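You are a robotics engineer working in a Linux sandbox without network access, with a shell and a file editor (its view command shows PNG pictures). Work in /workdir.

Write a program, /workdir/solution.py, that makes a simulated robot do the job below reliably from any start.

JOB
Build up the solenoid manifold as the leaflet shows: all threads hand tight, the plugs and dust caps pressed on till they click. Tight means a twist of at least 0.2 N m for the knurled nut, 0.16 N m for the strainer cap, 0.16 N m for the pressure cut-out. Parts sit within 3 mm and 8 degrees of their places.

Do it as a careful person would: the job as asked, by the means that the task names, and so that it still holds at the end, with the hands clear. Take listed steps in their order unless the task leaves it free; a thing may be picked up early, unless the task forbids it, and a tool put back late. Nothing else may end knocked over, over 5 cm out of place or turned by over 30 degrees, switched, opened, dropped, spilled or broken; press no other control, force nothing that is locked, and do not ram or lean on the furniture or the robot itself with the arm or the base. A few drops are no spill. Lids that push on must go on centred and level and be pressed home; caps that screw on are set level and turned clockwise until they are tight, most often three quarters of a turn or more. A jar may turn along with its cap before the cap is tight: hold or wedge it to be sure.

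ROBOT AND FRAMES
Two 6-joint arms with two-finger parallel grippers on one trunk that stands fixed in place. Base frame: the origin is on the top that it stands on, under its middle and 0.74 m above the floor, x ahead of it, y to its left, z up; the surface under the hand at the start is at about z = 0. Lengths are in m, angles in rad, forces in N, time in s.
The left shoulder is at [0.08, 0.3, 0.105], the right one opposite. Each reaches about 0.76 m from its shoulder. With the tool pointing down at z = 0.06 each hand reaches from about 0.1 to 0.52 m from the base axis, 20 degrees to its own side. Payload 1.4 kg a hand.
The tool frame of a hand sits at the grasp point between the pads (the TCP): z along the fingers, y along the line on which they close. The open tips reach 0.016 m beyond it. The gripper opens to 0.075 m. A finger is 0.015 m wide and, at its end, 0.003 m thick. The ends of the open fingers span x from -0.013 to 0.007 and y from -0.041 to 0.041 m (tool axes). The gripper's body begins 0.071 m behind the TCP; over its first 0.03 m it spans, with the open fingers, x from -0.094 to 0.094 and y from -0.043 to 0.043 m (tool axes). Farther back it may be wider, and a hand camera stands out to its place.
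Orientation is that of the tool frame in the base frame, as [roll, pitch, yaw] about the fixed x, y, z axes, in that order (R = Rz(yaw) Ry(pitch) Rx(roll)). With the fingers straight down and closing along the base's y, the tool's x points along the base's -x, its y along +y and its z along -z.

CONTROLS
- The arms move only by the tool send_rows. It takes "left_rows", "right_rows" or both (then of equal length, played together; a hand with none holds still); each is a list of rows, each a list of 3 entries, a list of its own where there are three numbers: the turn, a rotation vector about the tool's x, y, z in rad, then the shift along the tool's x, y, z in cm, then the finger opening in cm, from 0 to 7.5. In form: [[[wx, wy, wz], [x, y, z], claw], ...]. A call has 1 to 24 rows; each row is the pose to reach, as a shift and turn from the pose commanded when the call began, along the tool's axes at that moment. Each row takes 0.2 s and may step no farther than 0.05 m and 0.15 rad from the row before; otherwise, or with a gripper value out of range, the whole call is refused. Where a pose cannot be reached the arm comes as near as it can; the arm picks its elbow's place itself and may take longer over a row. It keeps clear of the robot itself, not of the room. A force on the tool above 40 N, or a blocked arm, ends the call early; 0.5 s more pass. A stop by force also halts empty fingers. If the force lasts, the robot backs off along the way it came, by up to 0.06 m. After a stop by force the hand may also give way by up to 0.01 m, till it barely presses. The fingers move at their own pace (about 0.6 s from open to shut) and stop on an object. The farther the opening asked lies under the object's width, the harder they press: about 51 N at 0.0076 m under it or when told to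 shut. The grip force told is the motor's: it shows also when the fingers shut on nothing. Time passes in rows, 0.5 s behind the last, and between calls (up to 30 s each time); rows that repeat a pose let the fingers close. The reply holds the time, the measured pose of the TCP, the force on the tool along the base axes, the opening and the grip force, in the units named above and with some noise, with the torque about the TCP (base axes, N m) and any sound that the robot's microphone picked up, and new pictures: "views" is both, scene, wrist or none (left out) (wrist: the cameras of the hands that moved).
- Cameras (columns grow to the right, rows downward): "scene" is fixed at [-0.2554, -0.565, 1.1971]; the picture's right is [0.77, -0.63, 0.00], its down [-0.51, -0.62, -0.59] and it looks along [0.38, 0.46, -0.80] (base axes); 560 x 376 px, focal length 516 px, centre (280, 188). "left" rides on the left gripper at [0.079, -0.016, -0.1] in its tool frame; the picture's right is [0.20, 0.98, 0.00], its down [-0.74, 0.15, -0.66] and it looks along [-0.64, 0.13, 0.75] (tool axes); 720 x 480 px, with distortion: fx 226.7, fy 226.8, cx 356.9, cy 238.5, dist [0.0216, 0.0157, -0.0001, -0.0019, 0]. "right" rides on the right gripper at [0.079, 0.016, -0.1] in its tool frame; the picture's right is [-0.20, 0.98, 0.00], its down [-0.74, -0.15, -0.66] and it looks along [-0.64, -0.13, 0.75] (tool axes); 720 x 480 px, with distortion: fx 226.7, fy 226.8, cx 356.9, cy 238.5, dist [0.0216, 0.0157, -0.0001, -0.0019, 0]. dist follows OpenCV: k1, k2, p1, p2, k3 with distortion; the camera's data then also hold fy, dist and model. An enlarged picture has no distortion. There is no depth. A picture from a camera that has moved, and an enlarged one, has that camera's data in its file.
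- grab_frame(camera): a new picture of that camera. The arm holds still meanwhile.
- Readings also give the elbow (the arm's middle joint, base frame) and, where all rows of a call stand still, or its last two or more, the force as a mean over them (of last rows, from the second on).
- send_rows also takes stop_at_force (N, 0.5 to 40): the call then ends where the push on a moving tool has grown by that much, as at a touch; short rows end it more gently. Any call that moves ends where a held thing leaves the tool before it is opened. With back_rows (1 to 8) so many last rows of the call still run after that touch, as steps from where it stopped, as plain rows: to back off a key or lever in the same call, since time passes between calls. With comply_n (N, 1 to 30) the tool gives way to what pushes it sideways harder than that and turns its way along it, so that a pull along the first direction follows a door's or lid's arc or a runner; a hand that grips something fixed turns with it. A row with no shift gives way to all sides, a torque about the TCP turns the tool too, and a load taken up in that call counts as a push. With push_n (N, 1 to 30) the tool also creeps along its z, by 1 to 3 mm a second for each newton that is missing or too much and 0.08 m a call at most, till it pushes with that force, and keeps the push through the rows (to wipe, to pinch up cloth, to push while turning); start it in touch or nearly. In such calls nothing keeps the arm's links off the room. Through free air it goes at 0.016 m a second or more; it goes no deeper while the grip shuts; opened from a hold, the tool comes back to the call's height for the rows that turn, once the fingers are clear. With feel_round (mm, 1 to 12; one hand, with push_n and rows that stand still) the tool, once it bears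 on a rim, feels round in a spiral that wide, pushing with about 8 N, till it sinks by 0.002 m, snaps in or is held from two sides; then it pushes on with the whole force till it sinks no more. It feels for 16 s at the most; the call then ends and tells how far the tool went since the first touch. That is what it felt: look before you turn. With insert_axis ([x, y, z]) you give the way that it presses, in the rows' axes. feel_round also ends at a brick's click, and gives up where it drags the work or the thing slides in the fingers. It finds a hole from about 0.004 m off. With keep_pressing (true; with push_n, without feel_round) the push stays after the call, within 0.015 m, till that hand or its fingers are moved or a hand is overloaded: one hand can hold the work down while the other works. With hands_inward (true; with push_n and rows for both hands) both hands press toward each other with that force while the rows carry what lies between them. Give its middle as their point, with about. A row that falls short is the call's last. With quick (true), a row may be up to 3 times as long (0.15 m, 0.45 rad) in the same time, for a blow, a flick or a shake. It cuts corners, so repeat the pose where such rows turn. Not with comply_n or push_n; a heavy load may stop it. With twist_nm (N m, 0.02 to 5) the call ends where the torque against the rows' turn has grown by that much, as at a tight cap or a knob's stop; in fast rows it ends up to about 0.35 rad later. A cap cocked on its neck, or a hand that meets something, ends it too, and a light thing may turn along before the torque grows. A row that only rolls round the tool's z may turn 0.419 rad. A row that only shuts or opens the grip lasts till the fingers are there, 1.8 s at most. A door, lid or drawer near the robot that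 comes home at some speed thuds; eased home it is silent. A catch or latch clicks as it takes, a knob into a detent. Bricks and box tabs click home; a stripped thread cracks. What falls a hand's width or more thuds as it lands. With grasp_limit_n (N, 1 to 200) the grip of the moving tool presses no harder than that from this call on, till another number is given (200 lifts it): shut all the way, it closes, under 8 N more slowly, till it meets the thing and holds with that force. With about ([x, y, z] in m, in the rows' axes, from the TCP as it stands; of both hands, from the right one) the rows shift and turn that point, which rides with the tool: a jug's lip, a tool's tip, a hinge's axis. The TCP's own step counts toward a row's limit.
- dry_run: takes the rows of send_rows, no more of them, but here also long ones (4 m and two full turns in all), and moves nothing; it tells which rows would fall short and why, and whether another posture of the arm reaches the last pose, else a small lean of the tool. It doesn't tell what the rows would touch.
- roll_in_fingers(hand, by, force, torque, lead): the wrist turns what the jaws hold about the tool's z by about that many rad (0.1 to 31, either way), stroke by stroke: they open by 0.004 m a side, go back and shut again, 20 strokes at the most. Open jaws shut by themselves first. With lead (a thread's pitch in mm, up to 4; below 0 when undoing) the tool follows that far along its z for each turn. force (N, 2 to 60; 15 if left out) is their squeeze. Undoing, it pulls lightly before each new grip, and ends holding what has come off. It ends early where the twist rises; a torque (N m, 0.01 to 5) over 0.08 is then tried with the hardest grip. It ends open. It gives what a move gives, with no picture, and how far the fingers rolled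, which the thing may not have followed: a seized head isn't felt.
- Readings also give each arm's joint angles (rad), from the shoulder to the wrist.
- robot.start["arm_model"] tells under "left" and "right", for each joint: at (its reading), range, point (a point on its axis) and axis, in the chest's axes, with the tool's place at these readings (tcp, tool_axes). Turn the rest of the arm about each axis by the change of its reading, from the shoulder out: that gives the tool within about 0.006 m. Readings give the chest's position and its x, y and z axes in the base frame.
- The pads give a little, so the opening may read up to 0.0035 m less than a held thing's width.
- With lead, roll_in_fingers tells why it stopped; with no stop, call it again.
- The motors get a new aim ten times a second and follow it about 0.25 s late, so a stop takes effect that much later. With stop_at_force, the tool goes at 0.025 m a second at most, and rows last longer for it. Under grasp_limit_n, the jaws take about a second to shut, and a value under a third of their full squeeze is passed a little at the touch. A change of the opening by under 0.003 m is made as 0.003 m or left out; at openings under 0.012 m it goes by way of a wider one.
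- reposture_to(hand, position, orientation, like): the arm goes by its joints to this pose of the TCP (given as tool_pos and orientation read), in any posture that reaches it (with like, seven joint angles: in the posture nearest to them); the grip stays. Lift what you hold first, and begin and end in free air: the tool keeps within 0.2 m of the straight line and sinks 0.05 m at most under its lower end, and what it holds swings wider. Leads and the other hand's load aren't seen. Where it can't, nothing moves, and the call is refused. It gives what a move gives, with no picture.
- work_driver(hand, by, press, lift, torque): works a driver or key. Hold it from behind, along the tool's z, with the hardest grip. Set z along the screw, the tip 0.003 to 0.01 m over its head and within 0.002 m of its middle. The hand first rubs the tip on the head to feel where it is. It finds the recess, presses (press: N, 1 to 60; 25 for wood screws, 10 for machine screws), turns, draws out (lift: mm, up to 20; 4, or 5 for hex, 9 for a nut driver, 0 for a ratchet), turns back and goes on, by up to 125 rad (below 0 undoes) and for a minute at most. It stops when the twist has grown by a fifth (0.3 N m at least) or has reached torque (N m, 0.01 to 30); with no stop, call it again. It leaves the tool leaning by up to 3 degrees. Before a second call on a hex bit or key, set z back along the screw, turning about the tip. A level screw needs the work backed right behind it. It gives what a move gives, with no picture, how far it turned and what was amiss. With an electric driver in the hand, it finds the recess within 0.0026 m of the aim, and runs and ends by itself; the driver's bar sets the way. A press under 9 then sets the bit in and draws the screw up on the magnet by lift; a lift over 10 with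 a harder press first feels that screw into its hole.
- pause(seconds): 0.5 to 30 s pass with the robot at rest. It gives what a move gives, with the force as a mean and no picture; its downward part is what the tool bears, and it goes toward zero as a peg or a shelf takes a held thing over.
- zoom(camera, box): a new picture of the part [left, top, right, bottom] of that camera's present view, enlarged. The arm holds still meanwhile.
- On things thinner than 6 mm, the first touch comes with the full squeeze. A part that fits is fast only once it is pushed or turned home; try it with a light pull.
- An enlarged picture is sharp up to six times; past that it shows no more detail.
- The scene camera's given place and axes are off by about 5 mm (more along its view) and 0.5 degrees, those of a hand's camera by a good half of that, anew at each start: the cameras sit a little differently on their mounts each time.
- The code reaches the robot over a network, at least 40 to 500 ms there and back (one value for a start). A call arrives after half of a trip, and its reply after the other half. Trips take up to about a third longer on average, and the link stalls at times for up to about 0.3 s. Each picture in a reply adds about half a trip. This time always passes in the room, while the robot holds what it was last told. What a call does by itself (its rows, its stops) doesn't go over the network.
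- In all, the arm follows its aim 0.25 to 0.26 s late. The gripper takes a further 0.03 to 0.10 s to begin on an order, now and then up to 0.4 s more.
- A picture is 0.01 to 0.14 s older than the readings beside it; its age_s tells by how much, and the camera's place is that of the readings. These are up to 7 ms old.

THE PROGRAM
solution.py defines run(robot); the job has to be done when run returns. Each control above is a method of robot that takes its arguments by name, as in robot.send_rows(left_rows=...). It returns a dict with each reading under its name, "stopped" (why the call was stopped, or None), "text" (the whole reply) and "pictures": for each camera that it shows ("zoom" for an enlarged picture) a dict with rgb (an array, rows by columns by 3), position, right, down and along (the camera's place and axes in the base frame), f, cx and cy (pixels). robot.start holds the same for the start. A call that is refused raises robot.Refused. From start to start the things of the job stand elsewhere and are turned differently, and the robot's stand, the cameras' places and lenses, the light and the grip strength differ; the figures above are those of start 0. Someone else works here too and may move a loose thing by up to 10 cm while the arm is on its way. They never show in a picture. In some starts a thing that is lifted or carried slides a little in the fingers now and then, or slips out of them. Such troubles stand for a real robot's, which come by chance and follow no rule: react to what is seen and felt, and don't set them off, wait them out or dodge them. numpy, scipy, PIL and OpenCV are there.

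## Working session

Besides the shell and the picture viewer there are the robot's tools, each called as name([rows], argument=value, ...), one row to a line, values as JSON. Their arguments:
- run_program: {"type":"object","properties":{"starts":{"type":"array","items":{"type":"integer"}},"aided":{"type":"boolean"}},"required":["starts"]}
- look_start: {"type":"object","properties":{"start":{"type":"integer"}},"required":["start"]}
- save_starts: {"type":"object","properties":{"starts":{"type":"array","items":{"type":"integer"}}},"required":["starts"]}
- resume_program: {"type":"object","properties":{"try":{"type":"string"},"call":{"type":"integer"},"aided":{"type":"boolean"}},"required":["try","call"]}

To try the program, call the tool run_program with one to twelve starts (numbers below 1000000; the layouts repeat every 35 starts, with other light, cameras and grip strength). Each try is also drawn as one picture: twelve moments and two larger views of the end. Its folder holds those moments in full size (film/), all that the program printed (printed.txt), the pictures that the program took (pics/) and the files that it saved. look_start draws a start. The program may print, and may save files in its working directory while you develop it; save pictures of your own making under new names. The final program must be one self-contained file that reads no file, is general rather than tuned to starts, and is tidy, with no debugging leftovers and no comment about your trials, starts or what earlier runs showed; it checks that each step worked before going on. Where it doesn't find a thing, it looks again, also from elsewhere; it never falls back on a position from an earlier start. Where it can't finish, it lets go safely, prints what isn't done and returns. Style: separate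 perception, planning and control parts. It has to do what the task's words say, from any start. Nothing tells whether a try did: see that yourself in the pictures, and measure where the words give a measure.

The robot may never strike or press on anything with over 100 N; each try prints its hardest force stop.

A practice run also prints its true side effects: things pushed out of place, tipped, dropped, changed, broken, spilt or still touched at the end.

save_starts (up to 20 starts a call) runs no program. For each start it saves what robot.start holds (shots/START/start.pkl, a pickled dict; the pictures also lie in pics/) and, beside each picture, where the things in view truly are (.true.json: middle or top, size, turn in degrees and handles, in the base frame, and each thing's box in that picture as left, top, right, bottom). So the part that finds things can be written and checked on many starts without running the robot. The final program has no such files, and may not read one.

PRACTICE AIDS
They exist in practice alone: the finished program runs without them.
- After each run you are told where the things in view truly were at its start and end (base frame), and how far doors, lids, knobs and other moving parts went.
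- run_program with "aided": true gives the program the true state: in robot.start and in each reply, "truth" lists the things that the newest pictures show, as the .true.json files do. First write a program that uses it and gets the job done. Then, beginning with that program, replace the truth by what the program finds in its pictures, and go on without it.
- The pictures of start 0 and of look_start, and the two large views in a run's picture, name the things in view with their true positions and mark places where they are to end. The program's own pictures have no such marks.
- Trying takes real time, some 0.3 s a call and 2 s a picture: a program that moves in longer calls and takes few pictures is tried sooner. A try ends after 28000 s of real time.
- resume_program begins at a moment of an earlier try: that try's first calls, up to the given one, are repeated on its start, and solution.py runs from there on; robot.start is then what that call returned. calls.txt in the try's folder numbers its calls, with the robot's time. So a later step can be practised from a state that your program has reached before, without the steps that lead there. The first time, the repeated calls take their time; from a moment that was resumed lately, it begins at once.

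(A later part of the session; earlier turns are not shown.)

```bash
cd /workdir && cat src/head.py src/j_job.py
```

```text
import collections
import contextlib
import functools
import itertools

import cv2
import numpy as np
from scipy.spatial.transform import Rotation

# =====================================================================================================================
# The job: looking round, handling the parts, and the order of work
# =====================================================================================================================


class Scout:
    """Takes the cameras to where they see what is needed."""

    NEAR, FAR = (0.06, 0.09, 0.12), (0.14, 0.18, 0.22)

    def __init__(self, robot, world):
        self.robot, self.world, self.eyes = robot, world, Eyes(robot, world)
        self.finder, self.arms = Finder(self.eyes), {}
        self.arms.update({side: Arm(robot, world, side, self.arms) for side in SIDES})

    def park(self, *sides):
        for side in sides:
            if np.abs(self.arms[side].joints - PARKED).max() > 0.1:
                self.arms[side].travel(PARKED)

    def arm(self, side):
        """An arm to work with, once the other is out of its way."""
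        self.park(other_side(side))
        return self.arms[side]

    def look_with(self, side, point, distances, near, without=None):
        """Brings an empty hand's camera to where it sees a point; tells whether there is such a place."""
        for joints in itertools.islice(viewpoints(self.world, side, point, distances, near, without), 4):
            with contextlib.suppress(Trouble):
                self.arm(side).travel(joints, WIDEST)
                return True
        return False

    def look_at(self, point, distances, without=None, span=None, roll=0.0):
        """A picture of a point, or None, from the nearer hand that can get there; roll asks for another side."""
        for side in sorted(SIDES, key=lambda side: np.linalg.norm(point[:2] - self.world.models[side].chain.base)):
            near = self.arms[side].joints.copy()
            near[5] -= np.copysign(roll, near[5])
            if self.look_with(side, point, distances, near, without):
                return self.eyes.take(side, point if span else None, span)
        return None

    def prepare(self):
        """Finds the manifold and the leaflet, learns the arms' errors from them, and looks for the parts."""
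        world, eyes = self.world, self.eyes
        for view in self.overviews():
            if eyes.find_manifold(view):
                eyes.find_leaflet(view, 0.85)
                break
        else:
            raise Trouble("the manifold is not to be found")
        self.park(*SIDES)
        for least in (0.75, 0.5):
            eyes.find_leaflet(eyes.take("scene"), least)
        eyes.measure_thing(eyes.take("scene", world.frame(world.manifold)[:3, 3], 0.5), world.manifold)
        for side in SIDES:
            self.calibrate(side)
        self.search(lambda: not world.missing())

    def overviews(self):
        """Pictures of the bench before the robot: by the scene camera, again with the arms away, and by the hands."""
        ahead = STRAIGHT_AHEAD[:3, 3]
        yield self.eyes.adopt("scene", self.robot.start["pictures"]["scene"])
        self.park(*SIDES)
        yield self.eyes.take("scene", ahead, 1.0)
        yield from filter(None, (self.look_at(ahead + y * Y, (0.3, 0.35)) for y in (0.2, -0.2, 0)))

    def calibrate(self, side):
        world, eyes = self.world, self.eyes
        for x, distances, roll in ((0, (0.2, 0.25, 0.3), 0), (-0.06, (0.1, 0.15, 0.2, 0.3), 1.2),
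                                   (0.06, (0.1, 0.15, 0.2, 0.3), -1.2)):
            point = apply(world.frame(world.manifold), (x, 0, 0.04))
            near = np.r_[self.arms[side].joints[0], FOLDED[1:5], roll]
            if self.look_with(side, point, distances, near, world.manifold):
                view = eyes.take(side)
                eyes.measure_fingers(view)
                eyes.measure_thing(view, world.manifold, retries=10)

    def search(self, content, thorough=False):
        """Looks for the missing parts from one place after another, until content() says that it may stop."""
        self.search_seats()
        sweeps = self.sweeps(thorough)
        while not content() and (sweep := next(sweeps, None)):
            self.finder.detect(list(filter(None, sweep[0])), perched=sweep[1])

    def sweeps(self, thorough):
        """Views of where parts were last, of the whole bench, of what is hidden or in doubt, and of all from near."""
        world, finder = self.world, self.finder
        places = [part.last_place for part in world.missing() if part.last_place is not None]
        centre = places[-1] if places else world.frame(world.manifold)[:3, 3]
        finder.restart()
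        for place in places:
            yield [self.look_at(place, self.FAR)], False
        self.park(*SIDES)
        yield self.eyes.tiles("scene", 3), False
        for spot in itertools.islice(finder.spots(centre), 16):
            yield [self.look_at(spot, self.FAR)], False
        for place in finder.doubtful_places()[:4]:
            yield [self.look_at(place, self.NEAR)], True
        if thorough:
            for part in world.loose(centre):
                world.lose(part)
            finder.restart()
            for spot in itertools.islice(finder.spots(centre), 60):
                yield [self.look_at(spot, self.NEAR)], True

    def inspect(self, part, hold=None):
        """Measures a loose part and its neighbours from close by, if it can with the hand that is to take it."""
        world, middle = self.world, self.world.middle(part)
        if hold and self.look_with(hold.side, middle, self.NEAR, self.arms[hold.side].joints_for(hold.tool)[0], part):
            view = self.eyes.take(hold.side, middle, 0.2)
        else:
            view = self.look_at(middle, self.NEAR + self.FAR, part, 0.2)
        if view and not self.finder.confirm(view, part):
            raise Trouble(f"the {part.kind.name} is not where it was")
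        for other in world.loose(middle, 0.08) if view else ():
            if other is not part:
                self.finder.check(view, other)
        if view and world.missing():
            self.finder.detect([view])

    def sight_held(self, side, part, step):
        """Measures how a part sits in the hand, and how it lies to a step's seat; tells whether it was seen."""
        world, eyes = self.world, self.eyes
        view = eyes.take(side, world.middle(part), 0.18)
        if step:
            eyes.measure_thing(view, world.manifold)
            for coil in COIL_STEPS:
                if world.mounted(coil) and (coil is step.base or coil.place == step.place):
                    eyes.measure_thing(view, world.mounted(coil))
        return self.finder.confirm_held(view, part)

    def seat_views(self, part, side=None):
        """Pictures of a part on its seat: from where a hand is, if one is named, and then from other sides."""
        middle = self.world.middle(part)
        if side:
            yield self.eyes.take(side, middle, 0.2)
        for rise in (10 * MM, 30 * MM):
            if view := self.look_at(middle + rise * Z, self.NEAR, part, 0.2, roll=1.5):
                yield view

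    def looks_seated(self, side, part):
        """Whether a part that was just put on is as low as it should be; one that is not there is trouble."""
        world, absent = self.world, False
        for view in self.seat_views(part, side):
            if self.finder.confirm_mounted(view, part):
                doubt = np.sqrt(world.belief.spread(world.belief.pose(part))[2, 2])
                return world.belief.values[part][2, 3] < (part.step.seat + 2.5) * MM + 2 * doubt
            absent |= self.finder.absent(view, part)
        if absent:
            world.lose(part)
            raise Trouble(f"the {part.kind.name} did not stay on its seat")
        return True

    def search_seat(self, part, step):
        """Looks whether a missing part has stayed behind on a step's seat."""
        self.world.mount(part, step, 4 * MM)
        if not any(self.finder.confirm_mounted(view, part) and self.finder.presence(view, part) > 0.2
                   for view in self.seat_views(part)):
            part.parent = part.step = None

    def search_seats(self):
        """Looks for the parts that went missing over a free seat."""
        world = self.world
        for part, step in itertools.product(world.missing(), STEPS):
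            if (part.kind is step.kind and part.last_place is not None and not world.mounted(step)
                    and np.linalg.norm(world.seat(step, 0)[:3, 3] - part.last_place) < 0.02):
                self.search_seat(part, step)

    def review(self):
        """Looks over the finished manifold; an outer part that is plainly gone counts as missing."""
        world = self.world
        for x in (HOUSING, 0, NIPPLE):
            view = self.look_at(apply(world.frame(world.manifold), np.array([x, 0, 120]) * MM), self.NEAR, span=0.3)
            if view and self.eyes.measure_thing(view, world.manifold):
                for part in world.parts:
                    if part.step and part.step.method != "slide":
                        self.finder.check(view, part)
        self.search_seats()


class Handler:
    """Moves parts about, one grasp, carry or set-down at a time, and plans anew after each."""

    def __init__(self, scout):
        self.scout, self.world, self.eyes, self.arms = scout, scout.world, scout.eyes, scout.arms
        self.failed_holds = []

    @contextlib.contextmanager
    def trying(self, hold):
        """The arm for a hold, which is noted if it leads to trouble."""
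        try:
            yield self.scout.arm(hold.side)
        except Trouble:
            self.failed_holds.append(hold)
            raise

    def next_hold(self, part, step):
        holds = Router(self.world, part, self.failed_holds).plan(step)
        if not holds and self.failed_holds:
            holds = Router(self.world, part).plan(step)
        if not holds:
            if step:
                self.make_room(part, step)
            raise Trouble(f"no hand can get at the {part.kind.name} and bring it to its place")
        return holds[0]

    def bring(self, part, step):
        """Makes one move toward a step's seat or, with no step, a free place; gives the hold once the part is there."""
        hold = self.next_hold(part, step)
        if part.parent == "bench":
            self.scout.inspect(part, hold)
            hold = self.next_hold(part, step)
        if part.parent not in SIDES:
            self.grasp(part, hold)
            if not hold.station.step or step.method == "slide":
                self.arms[hold.side].rise(HOVER)
                return None
        elif not self.carry(part, hold):
            return None
        elif not hold.station.step:
            self.set_down(part, hold)
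        return hold if hold.station.step is step else None

    def grasp(self, part, hold):
        """Comes down on a part, with a last look from just over it, and grips it."""
        world = self.world
        lift = max(hold.station.frame[2, 3] + hold.station.lift - world.frame(part)[2, 3], 15 * MM)

        def aim(height):
            frame = hold.station.frame if hold.station.step else world.frame(part)
            way = world.middle(part) - apply(frame, part.shape.middle) + height * Z
            return shifted(frame @ hold.spin @ hold.grasp.frame, way)

        with self.trying(hold) as arm:
            top = apply(world.frame(part), part.kind.hull.corners)[:, 2].max()
            clear = np.clip(top + 7 * MM - apply(aim(0), TIP * Z)[2], 15 * MM, lift)
            arm.travel(arm.joints_for(aim(lift))[0], hold.opening)
            for height in (lift, clear):
                planned = world.middle(part)
                self.scout.finder.check(self.eyes.take(arm.side, planned, 0.17), part)
                if part.parent is None or np.linalg.norm(world.middle(part) - planned) > 6 * MM:
                    raise Trouble(f"the {part.kind.name} has moved")
                arm.settle(aim(clear), 1.5 * MM, tries=2)
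            try:
                arm.settle(aim(3 * MM), 1.5 * MM, 0.008, 1)
                if arm.tool[2, 3] > aim(7 * MM)[2, 3]:
                    raise Trouble(f"the fingers do not get down beside the {part.kind.name}")
                arm.settle(aim(0), 0.7 * MM, 0.004, 2)
                arm.grip(part.kind.squeeze)
                if not arm.holds(hold.grasp.width):
                    raise Trouble(f"the {part.kind.name} was not gripped well")
            except Trouble:
                arm.release(hold.opening)
                arm.rise(lift)
                raise
            world.attach(part, hold)

    def carry(self, part, hold):
        """Takes a held part to over a station; tells whether it still sits in the hand as planned."""
        world, step = self.world, hold.station.step
        with self.trying(hold) as arm:
            arm.travel(arm.joints_for(shifted(hold.tool, hold.station.lift * Z))[0])
            if step:
                self.eyes.measure_thing(self.eyes.take(arm.side), world.manifold, retries=4)
                if step.base and world.mounted(step.base):
                    world.mount(world.mounted(step.base), step.base, 1 * MM)
            if not self.scout.sight_held(arm.side, part, step) and step and len(self.failed_holds) < 2:
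                raise Trouble(f"the {part.kind.name} is not to be seen in the hand")
        return world.sits_as(part, hold.grasp)

    def set_down(self, part, hold):
        """Puts a held part on the bench; after several failures, it is let go wherever it touches."""
        frame = hold.station.frame
        tool = frame @ hold.spin @ inv(self.world.belief.values[part])
        with self.trying(hold) as arm:
            arm.settle(shifted(tool, 6 * MM * Z), 1.2 * MM, 0.008, 2)
            if arm.tool[2, 3] < tool[2, 3] + 11 * MM:
                arm.glide(shifted(tool, -2 * MM * Z), 0.003)
            elif len(self.failed_holds) < 4:
                arm.rise(HOVER)
                raise Trouble(f"the {part.kind.name} touches down too early")
            arm.release(hold.opening)
            frame = shifted(frame, -self.scout.finder.hovering(part.kind, frame) * Z)
            self.world.put(part, "bench", frame, resting_spread(frame, part.kind, 3 * MM, 5 * DEG))
            arm.rise(HOVER)

    def fit_on(self, part, hold):
        """Puts a held part on its seat, fastens it and lets go; tells whether it felt or sounded home."""
        step = hold.station.step
        with self.trying(hold) as arm:
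            seating = Seating(arm, part, hold)
            fresh = seating.height > step.mouth + 3
            try:
                if fresh:
                    seating.hover(6, 1 * MM)
                    self.scout.sight_held(arm.side, part, step)
                    seating.hover(3, 0.5 * MM)
                    seating.lower(max(step.mouth - 4, step.rest))
                    self.scout.sight_held(arm.side, part, step)
                    if not seating.entered():
                        raise Trouble(f"the {part.kind.name} has shifted between the fingers")
                seating.bring_down()
            except Trouble:
                arm.rise(max(step.mouth + 10 - seating.height, 5) * MM)
                raise
            try:
                home = step.method != "slide" and (seating.screw(fresh) if step.method == "screw" else seating.press())
            finally:
                seating.leave()
            return home or (step.method == "press" and seating.poke())

    def take_stock(self):
        """Notices a part that has left a hand, and looks for what has newly gone missing."""
        world = self.world
        for side, arm in self.arms.items():
            if part := world.held(side):
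                arm.grip(part.kind.squeeze)
                if arm.holds(part.grasp.width):
                    return
                world.lose(part)
        long_gone = sum(part.last_place is None for part in world.missing())
        if len(world.missing()) > long_gone:
            self.scout.search(lambda: len(world.missing()) <= long_gone)
            for part in world.missing():
                part.last_place = None

    def clear(self, part):
        """Takes a part to a free place on the bench."""
        for _ in range(6):
            with contextlib.suppress(Trouble):
                self.take_stock()
                if part.parent is None or self.bring(part, None):
                    return

    def empty_hands(self):
        for part in filter(None, map(self.world.held, SIDES)):
            self.clear(part)

    def make_room(self, part, step):
        """For a part that cannot be brought to its seat: looks closer, then moves away what lies next to either."""
        world = self.world
        self.empty_hands()
        if part.parent == "bench":
            self.scout.inspect(part)
        if part.parent and not Router(world, part).plan(step):
            for other in world.loose(world.middle(part), 0.1) + world.loose(world.seat(step, 0)[:3, 3], 0.1):
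                if other is not part and Router(world, other).best_hold(0):
                    self.clear(other)
                    break

    def clear_ahead(self, step):
        """Moves away loose parts near a step's seat that the parts which go on before them would wall in."""
        world = self.world
        for part in world.loose(world.seat(step, 0)[:3, 3], 0.11):
            last = max(number for number, other in enumerate(STEPS) if other.kind is part.kind)
            coming = [Body(other.kind.hull, world.seat(other, other.seat))
                      for other in STEPS[:last] if not world.mounted(other)]
            if part.parent == "bench" and coming:
                now, later = Router(world, part).pick_up(), Router(world, part, extra=coming).best_hold(0)
                if now and (not later or later.cost > now.cost + 1):
                    self.clear(part)


class Job:
    """Takes the steps in their order, makes sure of each, and makes good what goes wrong."""

    MOVES, FITTINGS = 32, 5  # The most moves, good and bad, that one part gets, and the most tries at fastening it.

    def __init__(self, robot):
        self.world = World(robot.start)
        self.scout = Scout(robot, self.world)
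        self.handler, self.unconfirmed = Handler(self.scout), []

    def build(self):
        self.scout.prepare()
        for _ in range(2):
            for step in STEPS:
                if not self.world.mounted(step) and not self.do(step):
                    self.unconfirmed.append(step)
            self.scout.review()
            if all(map(self.world.mounted, STEPS)):
                break

    def do(self, step):
        """Puts one part on; tells whether it is known to be home."""
        handler, part, felt, troubles = self.handler, None, [], []
        handler.failed_holds = []
        handler.clear_ahead(step)
        for _ in range(self.MOVES):
            part = self.choose(step, part)
            try:
                if step.method == "slide" and part.step is step and self.scout.looks_seated(None, part):
                    return True
                if hold := handler.bring(part, step):
                    felt.append(handler.fit_on(part, hold))
                    seated = self.scout.looks_seated(hold.side, part)
                    if seated + sum(felt) >= (1 if step.method == "slide" else 2):
                        return True
                    if len(felt) >= self.FITTINGS:
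                        break
                    if step.method == "press" and len(felt) % 2 == 0 and not any(felt):
                        handler.clear(part)  # It may be jammed askew, so it comes off and goes on afresh.
            except Trouble as trouble:
                troubles.append(trouble)
                felt = felt if self.world.mounted(step) else []
                if len(troubles) % 2 == 0:
                    handler.empty_hands()
        if not self.world.mounted(step):
            raise troubles[-1] if troubles else Trouble(f"the {step.kind.name} did not reach its seat")
        return False

    def choose(self, step, last):
        """The part to go on with: one that is in a hand, on the seat or last handled, else the nearest of its kind."""
        world = self.world

        def stock():
            parts = [*map(world.held, SIDES), world.mounted(step), last, *world.loose(world.seat(step, 0)[:3, 3])]
            return [part for part in parts if part and part.parent and part.kind is step.kind]

        with contextlib.suppress(Trouble):
            self.handler.take_stock()
        if any(part and part.kind is not step.kind for part in map(world.held, SIDES)):
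            raise Trouble("a part cannot be put down")
        if last and not last.parent:
            self.scout.search_seat(last, step)
        if not stock():
            self.scout.search(stock, thorough=True)
        if not stock():
            raise Trouble(f"no {step.kind.name} is to be found")
        return stock()[0]

    def finish(self):
        """Puts down what is still held, takes the hands away and tells what is not done."""
        self.handler.empty_hands()
        for side, arm in self.scout.arms.items():
            with contextlib.suppress(Trouble):
                if part := self.world.held(side):
                    arm.release(WIDEST)
                    self.world.lose(part)
                self.scout.park(side)
        for number, step in enumerate(STEPS, 1):
            if not self.world.mounted(step):
                print(f"Not done: part {number}, the {step.kind.name}.")
            elif step in self.unconfirmed:
                print(f"Not known to be home: part {number}, the {step.kind.name}.")


def run(robot):
    job = Job(robot)
    try:
        job.build()
    except Trouble as trouble:
        print(f"Gave up: {trouble}.")
    finally:
        job.finish()
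```

```bash
cd /workdir && cat src/g_finder.py
```

```text
# =====================================================================================================================
# Perception: finding the parts
# =====================================================================================================================

CELL = 3 * MM
GRID = np.stack(np.meshgrid(np.arange(-0.15, 0.8, CELL), np.arange(-0.9, 0.9, CELL), indexing="ij"), -1)
GRID = np.dstack([GRID, np.full(GRID.shape[:2], 12 * MM)])

# The merit is the area (square mm) whose colour a part explains, and the quality that of its fit, less some doubts.
Sighting = collections.namedtuple("Sighting", "view kind frame flat merit quality fit", defaults=[0, None])


class Finder:
    """Tells which part lies where, and keeps track of how much of the bench has been looked at."""

    def __init__(self, eyes):
        self.eyes, self.world = eyes, eyes.world
        self.unseen, self.doubtful, self.disproved = np.ones(GRID.shape[:2], bool), [], []

    def restart(self):
        self.unseen[:], self.doubtful = True, []

    def spots(self, centre):
        """The middles of the stretches of bench that no picture has shown, large ones near a centre first."""
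        world, points = self.world, GRID.reshape(-1, 3) + 8 * MM * Z
        local = apply(inv(world.frame(world.manifold)), points)
        free = clearances([*world.hulls(), *world.fixtures(), *world.standing()], points, np.zeros(len(points)), 0.01)
        likely = (free > 4 * MM) & (np.abs(local[:, :2] - (0, -0.03)) < (0.65, 0.35)).all(1)
        likely = np.float32(likely * np.exp(-np.linalg.norm(points - centre, axis=1) / 0.2)).reshape(GRID.shape[:2])
        while (wide := cv2.erode(likely * self.unseen, np.ones((5, 5)))).any():
            spot = GRID.reshape(-1, 3)[(cv2.GaussianBlur(wide, (0, 0), 0.04 / CELL) * (wide > 0)).argmax()]
            yield spot
            self.unseen &= np.linalg.norm(GRID - spot, axis=-1) > 0.04

    def floors(self, points):
        """The height of what lies under each point: the bench, the manifold's plate or the holder."""
        local = apply(inv(self.world.frame(self.world.manifold)), points)
        return np.max([(solid.middle[2] + solid.half[2]) * (np.abs(local - solid.middle) < solid.half)[:, :2].all(1)
                       for solid in (MANIFOLD.solids[0], HOLDER.solids[0])], axis=0)

    def hovering(self, kind, frame):
        """How far a part in a pose would be over what lies under it."""
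        corners = apply(frame, kind.hull.corners)
        return (corners[:, 2] - self.floors(0.85 * corners + 0.15 * corners.mean(0))).min()

    def crowded(self, points, without, within):
        """Whether any of the points is that near to something which a part could lean or lie on."""
        bodies = [*self.world.hulls(without=without), *self.world.fixtures()]
        return clearances(bodies, points, np.zeros(len(points)), within).min() < within

    def steady(self, kind, frame, without):
        """Whether a part could keep a pose: it touches down under its middle, or next to something to lean on."""
        corners, middle = apply(frame, kind.hull.corners), apply(frame, kind.bulk_middle * Z)
        feet = cv2.convexHull(np.float32((corners - middle)[corners[:, 2] < corners[:, 2].min() + 1.5 * MM, :2] / MM))
        return (abs(self.hovering(kind, frame)) < 2 * MM
                and (cv2.pointPolygonTest(feet, (0, 0), True) > -1 or self.crowded(corners, without, 12 * MM)))

    def blots(self, view):
        """Places in a view whose colour nothing known explains, each with the colours that are found there."""
        pixels = view.project(GRID)
        distance = np.linalg.norm(GRID - view.eye, axis=-1)
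        inside = view.inside(pixels) & ((GRID - view.eye) @ view.camera[:3, 2] > 0.03)
        behind, depth = np.full(inside.shape, ANY), np.zeros(inside.shape)
        depth[inside], behind[inside], _ = cast(self.world.bodies() + view.robot, view.eye, view.rays(pixels[inside]))
        suits = np.zeros((ANY + 1, *inside.shape), np.float32)
        suits[:, inside] = view.suits(slice(None), pixels[inside])
        known = explained(suits, behind)
        clear = inside & (depth > distance - 0.01) & (view.f / distance > 450)
        self.unseen &= ~cv2.erode(np.uint8(clear), np.ones((5, 5))).astype(bool)
        colours = sorted({kind.colour for kind in KINDS})
        maps = np.array([cv2.GaussianBlur(suits[c] * (1 - known), (0, 0), 6 * MM / CELL) for c in colours])
        strength = maps.max(0)
        peaks = (strength == cv2.dilate(strength, np.ones((9, 9)))) & (strength > 0.15) & (depth > distance - 0.06)
        peaks = sorted(map(tuple, np.argwhere(peaks)), key=lambda peak: -strength[peak])[:20]
        return [(GRID[peak], [c for c, level in zip(colours, maps) if level[peak] > 0.4 * strength[peak]])
                for peak in peaks]

    def guesses(self, view, place, kind, rests, levels, others, reach):
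        """Sightings by colour alone, for ways of resting on levels near a place; the best first."""
        sightings = []
        for rest, level in itertools.product(rests, levels):
            centre = view.on_plane(view.project(place), level + apply(rest, kind.hull.middle)[2])[0]
            found = match(view, kind.shape, resting_frames(kind, (*centre[:2], level), [rest]), others, reach)[0]
            merit = found.gain * found.quality * (found.quality > 0.5 and found.shown > 0.45)
            sightings.append(Sighting(view, kind, found.frame, rests is kind.rests, merit))
        return sorted(sightings, key=lambda found: -found.merit)

    def judged(self, guess, without, perched):
        """A guess fitted to the edges, with less credit for a pose that is unusual or that the part could not keep."""
        view, kind, frame = guess[:3]
        spread = (resting_spread(frame, kind, 4 * MM, flat=guess.flat) + model_error(view, frame, kind.shape)
                  + spread_of(1.5 * MM, 0.5 * DEG))
        centre = pose(apply(frame, kind.hull.middle))
        starts = [centre @ pose(turn=swing * DEG * Z) @ inv(centre) @ frame for swing in (0, -5, 5)]
        found = best_fit(view, Body(kind.shape, frame), self.world.bodies(without), spread, 12, 0.65, starts, 2)
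        if guess.flat:
            swing = rotvec(found.frame @ inv(frame))[2]
            frame = pose(found.frame[:3, 3] * (1, 1, 0) + frame[2, 3] * Z, rot(swing * Z) @ frame[:3, :3])
        else:
            sight = unit(apply(found.frame, kind.hull.middle) - view.eye)
            frame = shifted(found.frame, -sight / sight[2] * (not perched) * self.hovering(kind, found.frame))
        usual = guess.flat and abs(frame[2, 2] - kind.rests[0][2, 2]) < 0.1 and abs(frame[2, 1]) < 0.1
        borne = perched or self.steady(kind, frame, without)
        clashing = self.crowded(apply(frame, 0.6 * kind.hull.corners + 0.4 * kind.hull.middle), without, 0.1 * MM)
        doubts = (0.06 + 40 / guess.merit) * (not usual) + 0.15 * (not borne) + 0.3 * clashing
        return guess._replace(frame=frame, quality=(found.quality - doubts) * (found.count > 30), fit=found)

    def identify(self, view, place, kinds, reach, without=None, perched=False):
        """The part that best explains the picture near a place; a perched one may lie on top of something."""
        others, levels = self.world.bodies(without), set(self.floors(place + 0.02 * np.array([X, Y, -X, -Y, 0 * Z])))
        levels |= {0.025, 0.04, 0.055} if perched and self.crowded(place[None], without, 0.03) else set()

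        def best_of(guesses):
            likely = [guess for guess in guesses[:8] if guess.merit > 0.5 * guesses[0].merit]
            return max((self.judged(guess, without, perched) for guess in likely), key=lambda found: found.quality)

        guesses = max((self.guesses(view, place, kind, kind.rests, levels, others, max(reach, 0.8 * kind.shape.radius))
                       for kind in kinds), key=lambda guesses: guesses[0].merit)
        if guesses[0].merit < 60:
            return guesses[0]
        best = best_of(guesses)
        if best.quality < 0.55 and without:
            frame = self.world.frame(without)
            flat = any(rest[2, :3] @ frame[2, :3] > np.cos(2 * DEG) for rest in best.kind.rests)
            best = max(best, best_of([best._replace(frame=frame, flat=flat)]), key=lambda found: found.quality)
        if best.quality < 0.55:
            corners = apply(best.frame, best.kind.hull.corners)
            levels = [corners[:, 2].min()]
            guesses = self.guesses(view, corners.mean(0), best.kind, best.kind.leanings, levels, others, reach)
            if guesses[0].merit > best.merit * 0.8:
                best = max(best, best_of(guesses), key=lambda found: found.quality)
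        if best.quality > 0.2 and -best.frame[2, 2] > best.kind.lowest_up - 0.5:
            return self.right_way_round(best, without, perched)
        return best

    def right_way_round(self, found, part, perched):
        """A sighting, or the same with the part's ends swapped if that explains more; a tie goes to how it last lay."""
        middle, axis = pose(found.kind.hull.middle), self.world.frame(part)[:3, 2] if part else Z
        frame = found.frame @ middle @ pose(turn=np.pi * Y) @ inv(middle)
        shift = apply(found.frame, found.kind.bulk_middle) - apply(frame, found.kind.bulk_middle)
        swapped = self.judged(found._replace(frame=shifted(frame, shift * (1, 1, 0))), part, perched)
        lead = evidence(found.fit, swapped.fit) - evidence(swapped.fit, found.fit) + 0.015 * found.frame[:3, 2] @ axis
        return (found if lead > 0 else swapped)._replace(quality=max(found.quality, swapped.quality))

    def register(self, part, sighting):
        """Takes a sighting as a part's pose."""
        self.world.put(part, "bench", sighting.frame, resting_spread(sighting.frame, part.kind, flat=sighting.flat))
        if not self.eyes.measure_thing(sighting.view, part, 0.35, starts=[sighting.fit.frame]):
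            part.parent = None
        return part.parent is not None

    def taken(self, place):
        return clearances(self.world.hulls(), place[None], np.zeros(1), 0.01)[0] < 5 * MM

    def detect(self, views, perched=False):
        """Looks for the missing parts in views that their cameras still have; the best explanations go first."""
        wanted, places, sightings = {part.kind.colour for part in self.world.missing()}, [], []
        for view in views:
            for place, colours in self.blots(view):
                passed = places + (self.disproved if view.name == "scene" else [])
                if (wanted.intersection(colours) and not self.taken(place)
                        and all(np.linalg.norm((place - other)[:2]) > 0.015 for other in passed)):
                    places.append(place)
                    near = view if view.scale(place) > 1500 else self.eyes.take(view.name, place, 0.2)
                    kinds = [kind for kind in KINDS if kind.colour in colours]
                    sightings.append(self.identify(near, place, kinds, 0.018, perched=perched))
        for found in sorted(sightings, key=lambda found: -found.merit * found.quality):
            part = next((part for part in self.world.missing() if part.kind is found.kind), None)
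            middle = apply(found.frame, found.kind.hull.middle)
            if found.merit > 70 and not self.taken(middle):
                lenient = perched or (found.merit > 330 and found.view.name in SIDES)
                if not (part and found.quality > (0.45 if lenient else 0.55) and self.register(part, found)):
                    self.unseen |= np.linalg.norm((GRID - middle)[..., :2], axis=-1) < 0.03
                    self.doubtful.append((found.quality - 0.2 * (not part), middle))

    def doubtful_places(self):
        """Where something was seen that nearly passed as a missing part, the likeliest first."""
        places = []
        for quality, place in sorted(self.doubtful, key=lambda doubt: -doubt[0]):
            if quality > 0.2 and all(np.linalg.norm(place - other) > 0.02 for other in places):
                places.append(place)
        return [place for place in places if not self.taken(place)]

    def confirm(self, view, part):
        """Finds a loose part afresh near where it is thought to be; one that is not there counts as missing."""
        middle, reach = self.world.middle(part), np.clip(self.eyes.doubt(view, part), 0.012, 0.03)
        perched = self.hovering(part.kind, self.world.frame(part)) > 0.01
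        found = self.identify(view, middle, [part.kind], reach, part, perched)
        self.world.lose(part)
        if found.quality > 0.33 and self.register(part, found):
            return True
        self.disproved.append(middle)
        return False

    def presence(self, view, part):
        self.eyes.refresh(view)
        return presence(view, Body(part.shape, self.world.frame(part)), self.world.bodies(part))

    def absent(self, view, part):
        """Whether a view plainly shows that a part is not where it is thought to be."""
        return self.presence(view, part) < -0.2

    def check(self, view, part, **options):
        """Measures a part where it is thought to be and tells whether that worked; an absent one counts as missing."""
        if self.eyes.measure_thing(view, part, 0.45, **options):
            return True
        if self.absent(view, part):
            self.world.lose(part)
        return False

    def confirm_mounted(self, view, part):
        """Measures a part on its seat, or higher up where it may have stuck."""
        world, step = self.world, part.step
        self.eyes.measure_thing(view, world.manifold)
        if self.eyes.measure_thing(view, part, 0.45, retries=6):
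            return True
        world.mount(part, step, 30 * MM, 9)
        starts = [world.seat(step, height) for height in np.arange(step.seat, step.mouth + 5, 4)]
        if self.eyes.measure_thing(view, part, 0.5, starts=starts) or (part.kind is RING and self.hooked(view, part)):
            return True
        world.mount(part, step, 4 * MM)
        return False

    def hooked(self, view, ring):
        """Measures a ring that hangs askew on the end of its post."""
        world, step = self.world, ring.step
        frames = resting_frames(RING, world.seat(step, step.mouth - 13)[:3, 3], [RING.resting(X + Z)], 30)
        found = match(view, RING.shape, frames, world.bodies(ring), 0.012)
        world.put(ring, "manifold", world.seat_on_manifold(step, step.mouth - 6),
                  spread_of(np.array([4, 4, 2]) * MM, np.array([30, 30, 0.3]) * DEG, about=RING.hull.middle), step)
        starts = [pose(each.frame[:3, 3], turn_between(Z, each.frame[:3, 2])) @ pose(turn=world.frame(ring)[:3, :3])
                  for each in found]
        return found[0].gain > 60 and self.eyes.measure_thing(view, ring, 0.45, starts=starts)

    def confirm_held(self, view, part):
        """Measures how a part sits in the hand, also if it has slid or swivelled there."""
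        world = self.world
        squeezed = part.kind is RING and not self.crowded(world.middle(part)[None], part, 1 * MM)
        shape = squeezed_ring(round(world.gaps[part.parent] / MM, 1)) if squeezed else part.shape
        measure = functools.partial(self.eyes.measure, view, shape, lambda: world.pose(part), world.bodies(part))
        if measure(0.55):
            return True
        frame, tool, pads = world.belief.values[part], world.origin(part.parent).frame, pose(TIP / 2 * Z)
        swivels = [tool @ pads @ pose(turn=angle * DEG * Y) @ inv(pads) @ frame for angle in range(-30, 31, 10)]
        slides = [tool @ shifted(frame, length * MM * rot(slant * DEG * Y) @ Z)
                  for length in range(7, 29, 7) for slant in range(-45, 46, 15)]
        for least, doubt, starts in ((0.45, 4 * MM, swivels), (0.5, 10 * MM, slides), (0.3, 4 * MM, swivels)):
            world.put(part, part.parent, frame, grip_spread(frame, doubt, 10 * DEG))
            if measure(least, starts=[None, *starts], retries=8):
                return True
        return False
```

```bash
cd /workdir && cat src/i_control.py
```

```text
# =====================================================================================================================
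# Control: moving one arm, and the moves that put a part on its seat
# =====================================================================================================================


class Trouble(Exception):
    """Something went otherwise than planned."""


class Stopped(Trouble):
    """The robot ended a move early."""


class Arm:
    """Moves an arm in true poses. Its commands lead the readings by what friction and weight hold the joints back."""

    MOST_LEAD = 0.025
    STIFFNESS = np.array([80, 90, 90, 10, 10, 10])  # N m per radian that a joint lags behind its command.
    FULL_GRIP = 50

    def __init__(self, robot, world, side, arms):
        self.robot, self.world, self.side, self.arms, self.model = robot, world, side, arms, world.models[side]
        self.command, self.lead, self.opening = self.joints, np.zeros(6), WIDEST
        self.doubt, self.clicked, self.reply = 0.0, False, robot.start

    @property
    def joints(self):
        return self.world.joints[self.side]

    @property
    def tool(self):
        return self.model.tool(self.joints).frame

    @property
    def gap(self):
        return self.world.gaps[self.side]

    def reading(self, name):
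        return self.reply[f"{self.side}_{name}"]

    def joints_for(self, tools):
        joints, room = self.model.inverse(np.reshape(tools, (-1, 4, 4)))
        if room.min() < 0.003:
            raise Trouble("a pose is out of reach")
        return joints

    def send(self, commands, **options):
        """Plays rows of joint commands."""
        chain = self.model.chain
        commands = np.clip(commands, chain.limits[:, 0] + 0.004, chain.limits[:, 1] - 0.004)
        for rows in np.array_split(commands, 1 + (len(commands) - 1) // 24):
            entries = [[rotvec(step).tolist(), (100 * step[:3, 3]).tolist(), 100 * float(self.opening)]
                       for step in inv(chain.forward(self.command)) @ chain.forward(rows)]
            try:
                self.reply = reply = self.robot.send_rows(**{self.side + "_rows": entries}, **options)
            except self.robot.Refused as refusal:
                raise Trouble(f"a move was refused: {refusal}") from refusal
            if reply["stopped"]:  # A stop also sets the idle arm's command to where that arm was.
                idle = self.arms[other_side(self.side)]
                idle.command, idle.doubt = idle.joints, 0.0
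            self.world.read(reply)
            self.command = rows[-1]
            self.clicked |= any(sound in str(reply.get("heard")) for sound in ("snap", "click"))
            if reply["stopped"] or "out of reach" in reply["text"]:
                self.command, self.lead, self.doubt = self.joints, np.zeros(6), 1.0
                raise Stopped(reply["stopped"] or "the arm fell short")

    def reckon(self):
        """After a stop the command is not known; in free air it lies close to the reading."""
        lag = self.joints - self.command
        share = max(self.doubt, 0.5 * (np.abs(lag).max() > self.MOST_LEAD))
        self.command, self.doubt = self.command + share * lag, share / (1 + share)

    def rows_along(self, postures, paces):
        """Picks rows from close postures so that each step is allowed and moves the hand by about its pace (m)."""
        tools = self.model.chain.forward(postures)
        shifts = np.linalg.norm(np.diff(tools[:, :3, 3], axis=0), axis=1)
        turns = Rotation.from_matrix(tools[1:, :3, :3] @ tools[:-1, :3, :3].transpose(0, 2, 1)).magnitude()
        swings = np.abs(np.diff(postures, axis=0)).max(1)
        efforts = np.max([shifts / 0.042, turns / 0.13, (shifts + 0.06 * swings) / paces], axis=0)
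        efforts = np.r_[0, np.cumsum(efforts + 1e-9)]
        marks = np.linspace(0, efforts[-1], 2 + int(efforts[-1]))[1:]
        return np.array([np.interp(marks, efforts, column) for column in postures.T]).T

    def travel(self, goal, opening=None):
        """Goes to a posture along a free path, the slower the nearer it comes to anything or to its end."""
        space = Space(self.world, self.side, self.gap if opening is None else max(self.gap, opening))
        path = space.route(self.joints, goal)
        if path is None:
            raise Trouble("there is no free way")
        postures, marks = space.along(path, 0.004)
        room = np.minimum(np.interp(marks, marks[::4], space.clearance(postures[::4])), 0.6 * (marks[-1] - marks))
        postures += np.linspace(self.command - self.joints, np.zeros(6), len(postures))
        self.opening, self.lead = self.opening if opening is None else opening, np.zeros(6)
        self.send(np.r_[self.rows_along(postures, np.clip(1.5 * room[1:], 0.012, 0.07)), [goal]],
                  **({} if opening is None else {"grasp_limit_n": self.FULL_GRIP}))
        self.reckon()

    def follow(self, tools, pace=0.012, rests=2, **options):
        """Moves the command through true poses that lie close together."""
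        rows = self.rows_along(np.r_[[self.command], self.joints_for(tools) + self.lead], pace)
        self.send(np.r_[rows, rows[[-1] * rests]], **options)

    def glide(self, tool, pace=0.012, rests=2):
        """Moves the command along a straight line to a true pose."""
        start = self.model.tool(self.command - self.lead).frame
        way = difference(tool, start)
        self.follow([nudged(start, share * way) for share in np.linspace(0, 1, 12)[1:]], pace, rests)

    def correct(self, tool, within, tries):
        """In free air, makes up for the joints' lag until the tool is at a true pose to within a distance (m)."""
        for left in range(tries, -1, -1):
            self.lead = np.clip(self.command - self.joints, -self.MOST_LEAD, self.MOST_LEAD)
            if not left or np.linalg.norm(difference(tool, self.tool) * [1, 1, 0.4, 0.02, 0.02, 0.01]) < within:
                break
            self.glide(tool, 0.004)

    def settle(self, tool, within, pace=0.012, tries=4):
        self.glide(tool, pace)
        self.correct(tool, within, tries)

    def rise(self, height):
        """Goes straight up by a height, or by as much of it as is in reach."""
        tools = np.array([shifted(self.tool, share * height * Z) for share in np.linspace(0, 1, 9)])
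        reached = np.cumprod(self.model.inverse(tools)[1] > 0.005).sum()
        if reached > 1:
            self.glide(tools[reached - 1], rests=1)

    def work_fingers(self, opening, done, **options):
        self.opening = opening
        for _ in range(4):
            with contextlib.suppress(Stopped):
                self.send(self.command[None], **options)
            if done():
                break

    def grip(self, force):
        def done():
            return self.gap < 2 * MM or self.reading("finger_force") > 0.75 * min(force, 35) - 0.5

        self.work_fingers(0, done, grasp_limit_n=force)

    def release(self, opening):
        self.work_fingers(opening, lambda: self.gap > opening - 1.5 * MM)
        self.reckon()

    def holds(self, width):
        return -6.5 * MM < self.gap - width < 3 * MM

    def push(self, point, force, rocking=0.0):
        """Leans down on a point ever harder, and then rocks to and fro (m), until something clicks; eases off again."""
        jacobian = self.model.chain.jacobian(self.joints + self.model.error(self.joints[None])[0])
        give = jacobian.T @ np.r_[-Z, np.cross(point - self.tool[:3, 3], -Z)] / self.STIFFNESS
        eased, floor = self.command, self.tool[2, 3] - 11 * MM

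        def lean(*commands, pace=0.008):
            rows = self.rows_along(Space.along([self.command, *commands], 1 * MM)[0], pace)
            self.send(np.r_[rows, rows[[-1, -1]]])

        with contextlib.suppress(Stopped):
            for _ in range(7):
                missing = force - self.reading("contact_force")[2]
                if not self.clicked and missing > 2 and self.tool[2, 3] > floor:
                    lean(self.command + min(missing, 10) * give)
            for way in (X, Y) if rocking else ():
                swing = np.linalg.solve(jacobian, np.r_[rocking * way, 0, 0, 0])
                if not self.clicked:
                    lean(self.command + swing, self.command - swing, self.command, pace=0.002)
            lean(eased, pace=0.02)


class Seating:
    """Puts a held part onto its seat. Heights are those of the part's foot over the bench, in millimetres."""

    OVERSHOOT = 3.5  # How far below a height the command goes, so that the lagging arm gets there.
    PUSH = 34  # N with which a part is pressed on at the most.
    TWIST = 0.26  # N m from which on a thread counts as tight.
    RUNNING_GRIP, WRINGING_GRIP = 30, 40  # N; the fingers slip round a part at about 0.01 N m for each.

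    def __init__(self, arm, part, hold):
        self.arm, self.world, self.part, self.hold, self.step = arm, arm.world, part, hold, hold.station.step
        arm.clicked = False

    @property
    def in_hand(self):
        return self.world.belief.values[self.part]

    @property
    def height(self):
        return (self.arm.tool @ self.in_hand)[2, 3] / MM

    @property
    def turn(self):
        """How far clockwise the hand has turned from its hold."""
        return (0.6 - heading((self.arm.tool @ inv(self.tool(0)))[:, 0])) % (2 * np.pi) - 0.6

    def tool(self, height, turn=0.0):
        return self.world.seat(self.step, height) @ self.hold.spin @ pose(turn=-turn * Z) @ inv(self.in_hand)

    def entered(self):
        """Whether the part has gone over the mouth of its seat, rather than been pushed up or aside in the fingers."""
        frame, step = inv(self.world.seat(self.step, 0)) @ self.arm.tool @ self.in_hand, self.step
        return (np.linalg.norm(frame[:2, 3]) < 4.5 * MM and frame[2, 2] > np.cos(15 * DEG)
                and (step.method != "slide" or self.height < step.mouth - 2))

    def hover(self, over, within):
        self.arm.settle(self.tool(self.step.mouth + over), within, 0.004)

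    def lower(self, height, stirs=3):
        """Lets the part down to a height, and stirs it in growing circles where it catches."""
        start = max(self.height, height)
        for stage in np.linspace(start, height, 2 + int((start - height) / 14))[1:]:
            for radius in 1.5 * MM * np.arange(stirs + 1):
                if radius:
                    self.stir(radius)
                self.arm.glide(self.tool(stage - self.OVERSHOOT), 0.003)
                if self.height < stage + 1.8:
                    break
            else:
                raise Trouble(f"the {self.part.kind.name} catches on its seat")

    def bring_down(self):
        """Lowers a part that is over the mouth. Rubber clings while held, so a ring that catches is left to slide."""
        if self.part.kind is RING:
            with contextlib.suppress(Trouble):
                self.hover(-6, 0.5 * MM)
                self.lower(self.step.rest, stirs=1)
        else:
            with contextlib.suppress(Stopped if self.step.method == "slide" else ()):
                self.lower(self.step.rest)

    def stir(self, radius):
        height, twist = self.height - self.OVERSHOOT, 0 if self.part.kind.turned else 4 * DEG
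        self.arm.follow([shifted(self.tool(height, twist * np.sin(k * np.pi / 4.75)),
                                 radius * min(1, (1 + k) / 3, (19 - k) / 3) * np.array([np.cos(k), np.sin(k), 0]))
                         for k in range(20)], 0.005)

    def press(self):
        """Presses the part on as hard as the grip bears; tells whether it clicked."""
        if not self.arm.clicked:
            thin = self.part.kind is not PLUG
            self.arm.grip(self.part.kind.squeeze if thin else 2 * self.arm.FULL_GRIP)
            self.arm.push(self.world.seat(self.step, self.height)[:3, 3], 20 if thin else self.PUSH)
        return self.arm.clicked

    def poke(self):
        """Presses the part, once it is let go, home with the shut finger tips; tells whether it clicked."""
        arm, turn = self.arm, self.arm.tool[:3, :3]
        top = self.world.seat(self.step, self.step.rest)[:3, 3] + self.part.kind.height * Z
        lowest = np.interp(turn[2, 0], [-0.05, 0.05], [FINGER_FRONT, FINGER[0][1]])
        tool = pose(top - turn @ np.array([lowest * MM, 0, TIP]), turn)
        arm.settle(shifted(tool, 7 * MM * Z), 1.5 * MM, tries=2)
        arm.grip(30)
        arm.settle(shifted(tool, 3 * MM * Z), 0.7 * MM, 0.004)
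        arm.glide(shifted(tool, -self.OVERSHOOT * MM * Z), 0.003)
        arm.push(top, self.PUSH, 6 * MM)
        arm.rise(15 * MM)
        arm.release(self.hold.opening)
        return arm.clicked

    def screw(self, fresh):
        """Turns the part in strokes until it resists, and wrings it with a harder grip; tells whether it is tight.

        A fresh part that sits badly in the hand is only started on its thread, so that it can be gripped anew."""
        step, first, turned, wrung = self.step, min(self.height, self.step.rest), 0.0, False
        badly_held = fresh and not self.world.sits_as(self.part, self.part.grasp, 0.6)
        self.arm.grip(self.RUNNING_GRIP)
        while turned < (3 if badly_held else step.turn + 25):
            height = np.interp(turned + self.hold.stroke / 2, [0, step.turn], [first, step.seat])
            if turned:
                self.regrip(height, self.RUNNING_GRIP)
            resisted = self.stroke(height, self.hold.stroke, 0.01, twist_nm=self.TWIST)
            stuck, wrung = wrung and self.turn < 0.3, resisted
            turned += max(self.turn, 0.3) + 2 * resisted
            if resisted:
                # This stroke runs out without a stop, since a stop lets the hand twist back.
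                self.regrip(height, self.WRINGING_GRIP)
                if self.stroke(height, min(self.hold.stroke, 0.55), 0.003) or stuck:
                    return True
        return False

    def stroke(self, height, angle, pace, **options):
        """Turns the part clockwise with a light push; tells whether it resisted with the twist."""
        try:
            self.arm.follow([self.tool(height - 1.5, turn) for turn in np.linspace(0, angle, 24)], pace, **options)
        except Stopped as stop:
            if "torque" not in str(stop):
                raise
            return True
        return self.arm.reading("torque")[2] > self.TWIST

    def regrip(self, height, force):
        self.arm.release(self.hold.opening)
        self.arm.follow([self.tool(height, turn) for turn in np.linspace(max(self.turn, 0), 0, 24)], 0.02)
        self.arm.correct(self.tool(height), 1.2 * MM, 2)
        self.arm.grip(force)
        if not self.arm.holds(self.hold.grasp.width):
            raise Trouble(f"the {self.part.kind.name} is no longer between the fingers")

    def leave(self):
        """Lets go of the part on its seat and draws the hand out."""
        sunk = max(self.step.rest - self.height, 0) * MM
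        self.arm.release(self.hold.opening)
        self.world.mount(self.part, self.step, 4 * MM)
        self.arm.rise(self.hold.station.lift + sunk)
```

```bash
cd /workdir && ls runs | tail -30; nproc; for d in runs/048*; do echo $d $(stat -c %y $d/printed.txt | cut -c12-19) $(ls $d | tr '\n' ' '); done 2>/dev/null | head -20
```

```text
039_start159
040_start140
040_start176
040_start177
040_start179
040_start180
040_start181
040_start182
040_start183
040_start184
040_start188
040_start192
040_start193
041_start179
041_start211
047_start211
047_start216
047_start223
048_start211
048_start213
048_start214
048_start215
048_start218
048_start220
048_start221
048_start222
048_start223
048_start224
048_start227
048_start229
2
runs/048_start211 19:07:21 calls.txt film film.png log.txt pics printed.txt rec.pkl solution.py
runs/048_start213 18:35:02 calls.txt film film.png log.txt pics printed.txt rec.pkl solution.py
runs/048_start214 18:42:05 calls.txt film film.png log.txt pics printed.txt rec.pkl solution.py
runs/048_start215 18:51:45 calls.txt film film.png log.txt pics printed.txt rec.pkl solution.py
runs/048_start218 18:43:58 calls.txt film film.png log.txt pics printed.txt rec.pkl solution.py
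runs/048_start220 18:52:26 calls.txt film film.png log.txt pics printed.txt rec.pkl solution.py
runs/048_start221 18:43:09 calls.txt film film.png log.txt pics printed.txt rec.pkl solution.py
runs/048_start222 18:44:57 calls.txt film film.png log.txt pics printed.txt rec.pkl solution.py
runs/048_start223 18:47:17 calls.txt film film.png log.txt pics printed.txt rec.pkl solution.py
runs/048_start224 18:42:45 calls.txt film film.png log.txt pics printed.txt rec.pkl solution.py
runs/048_start227 18:40:37 calls.txt film film.png log.txt pics printed.txt rec.pkl solution.py
runs/048_start229 19:20:51 calls.txt film film.png log.txt pics printed.txt rec.pkl solution.py
```

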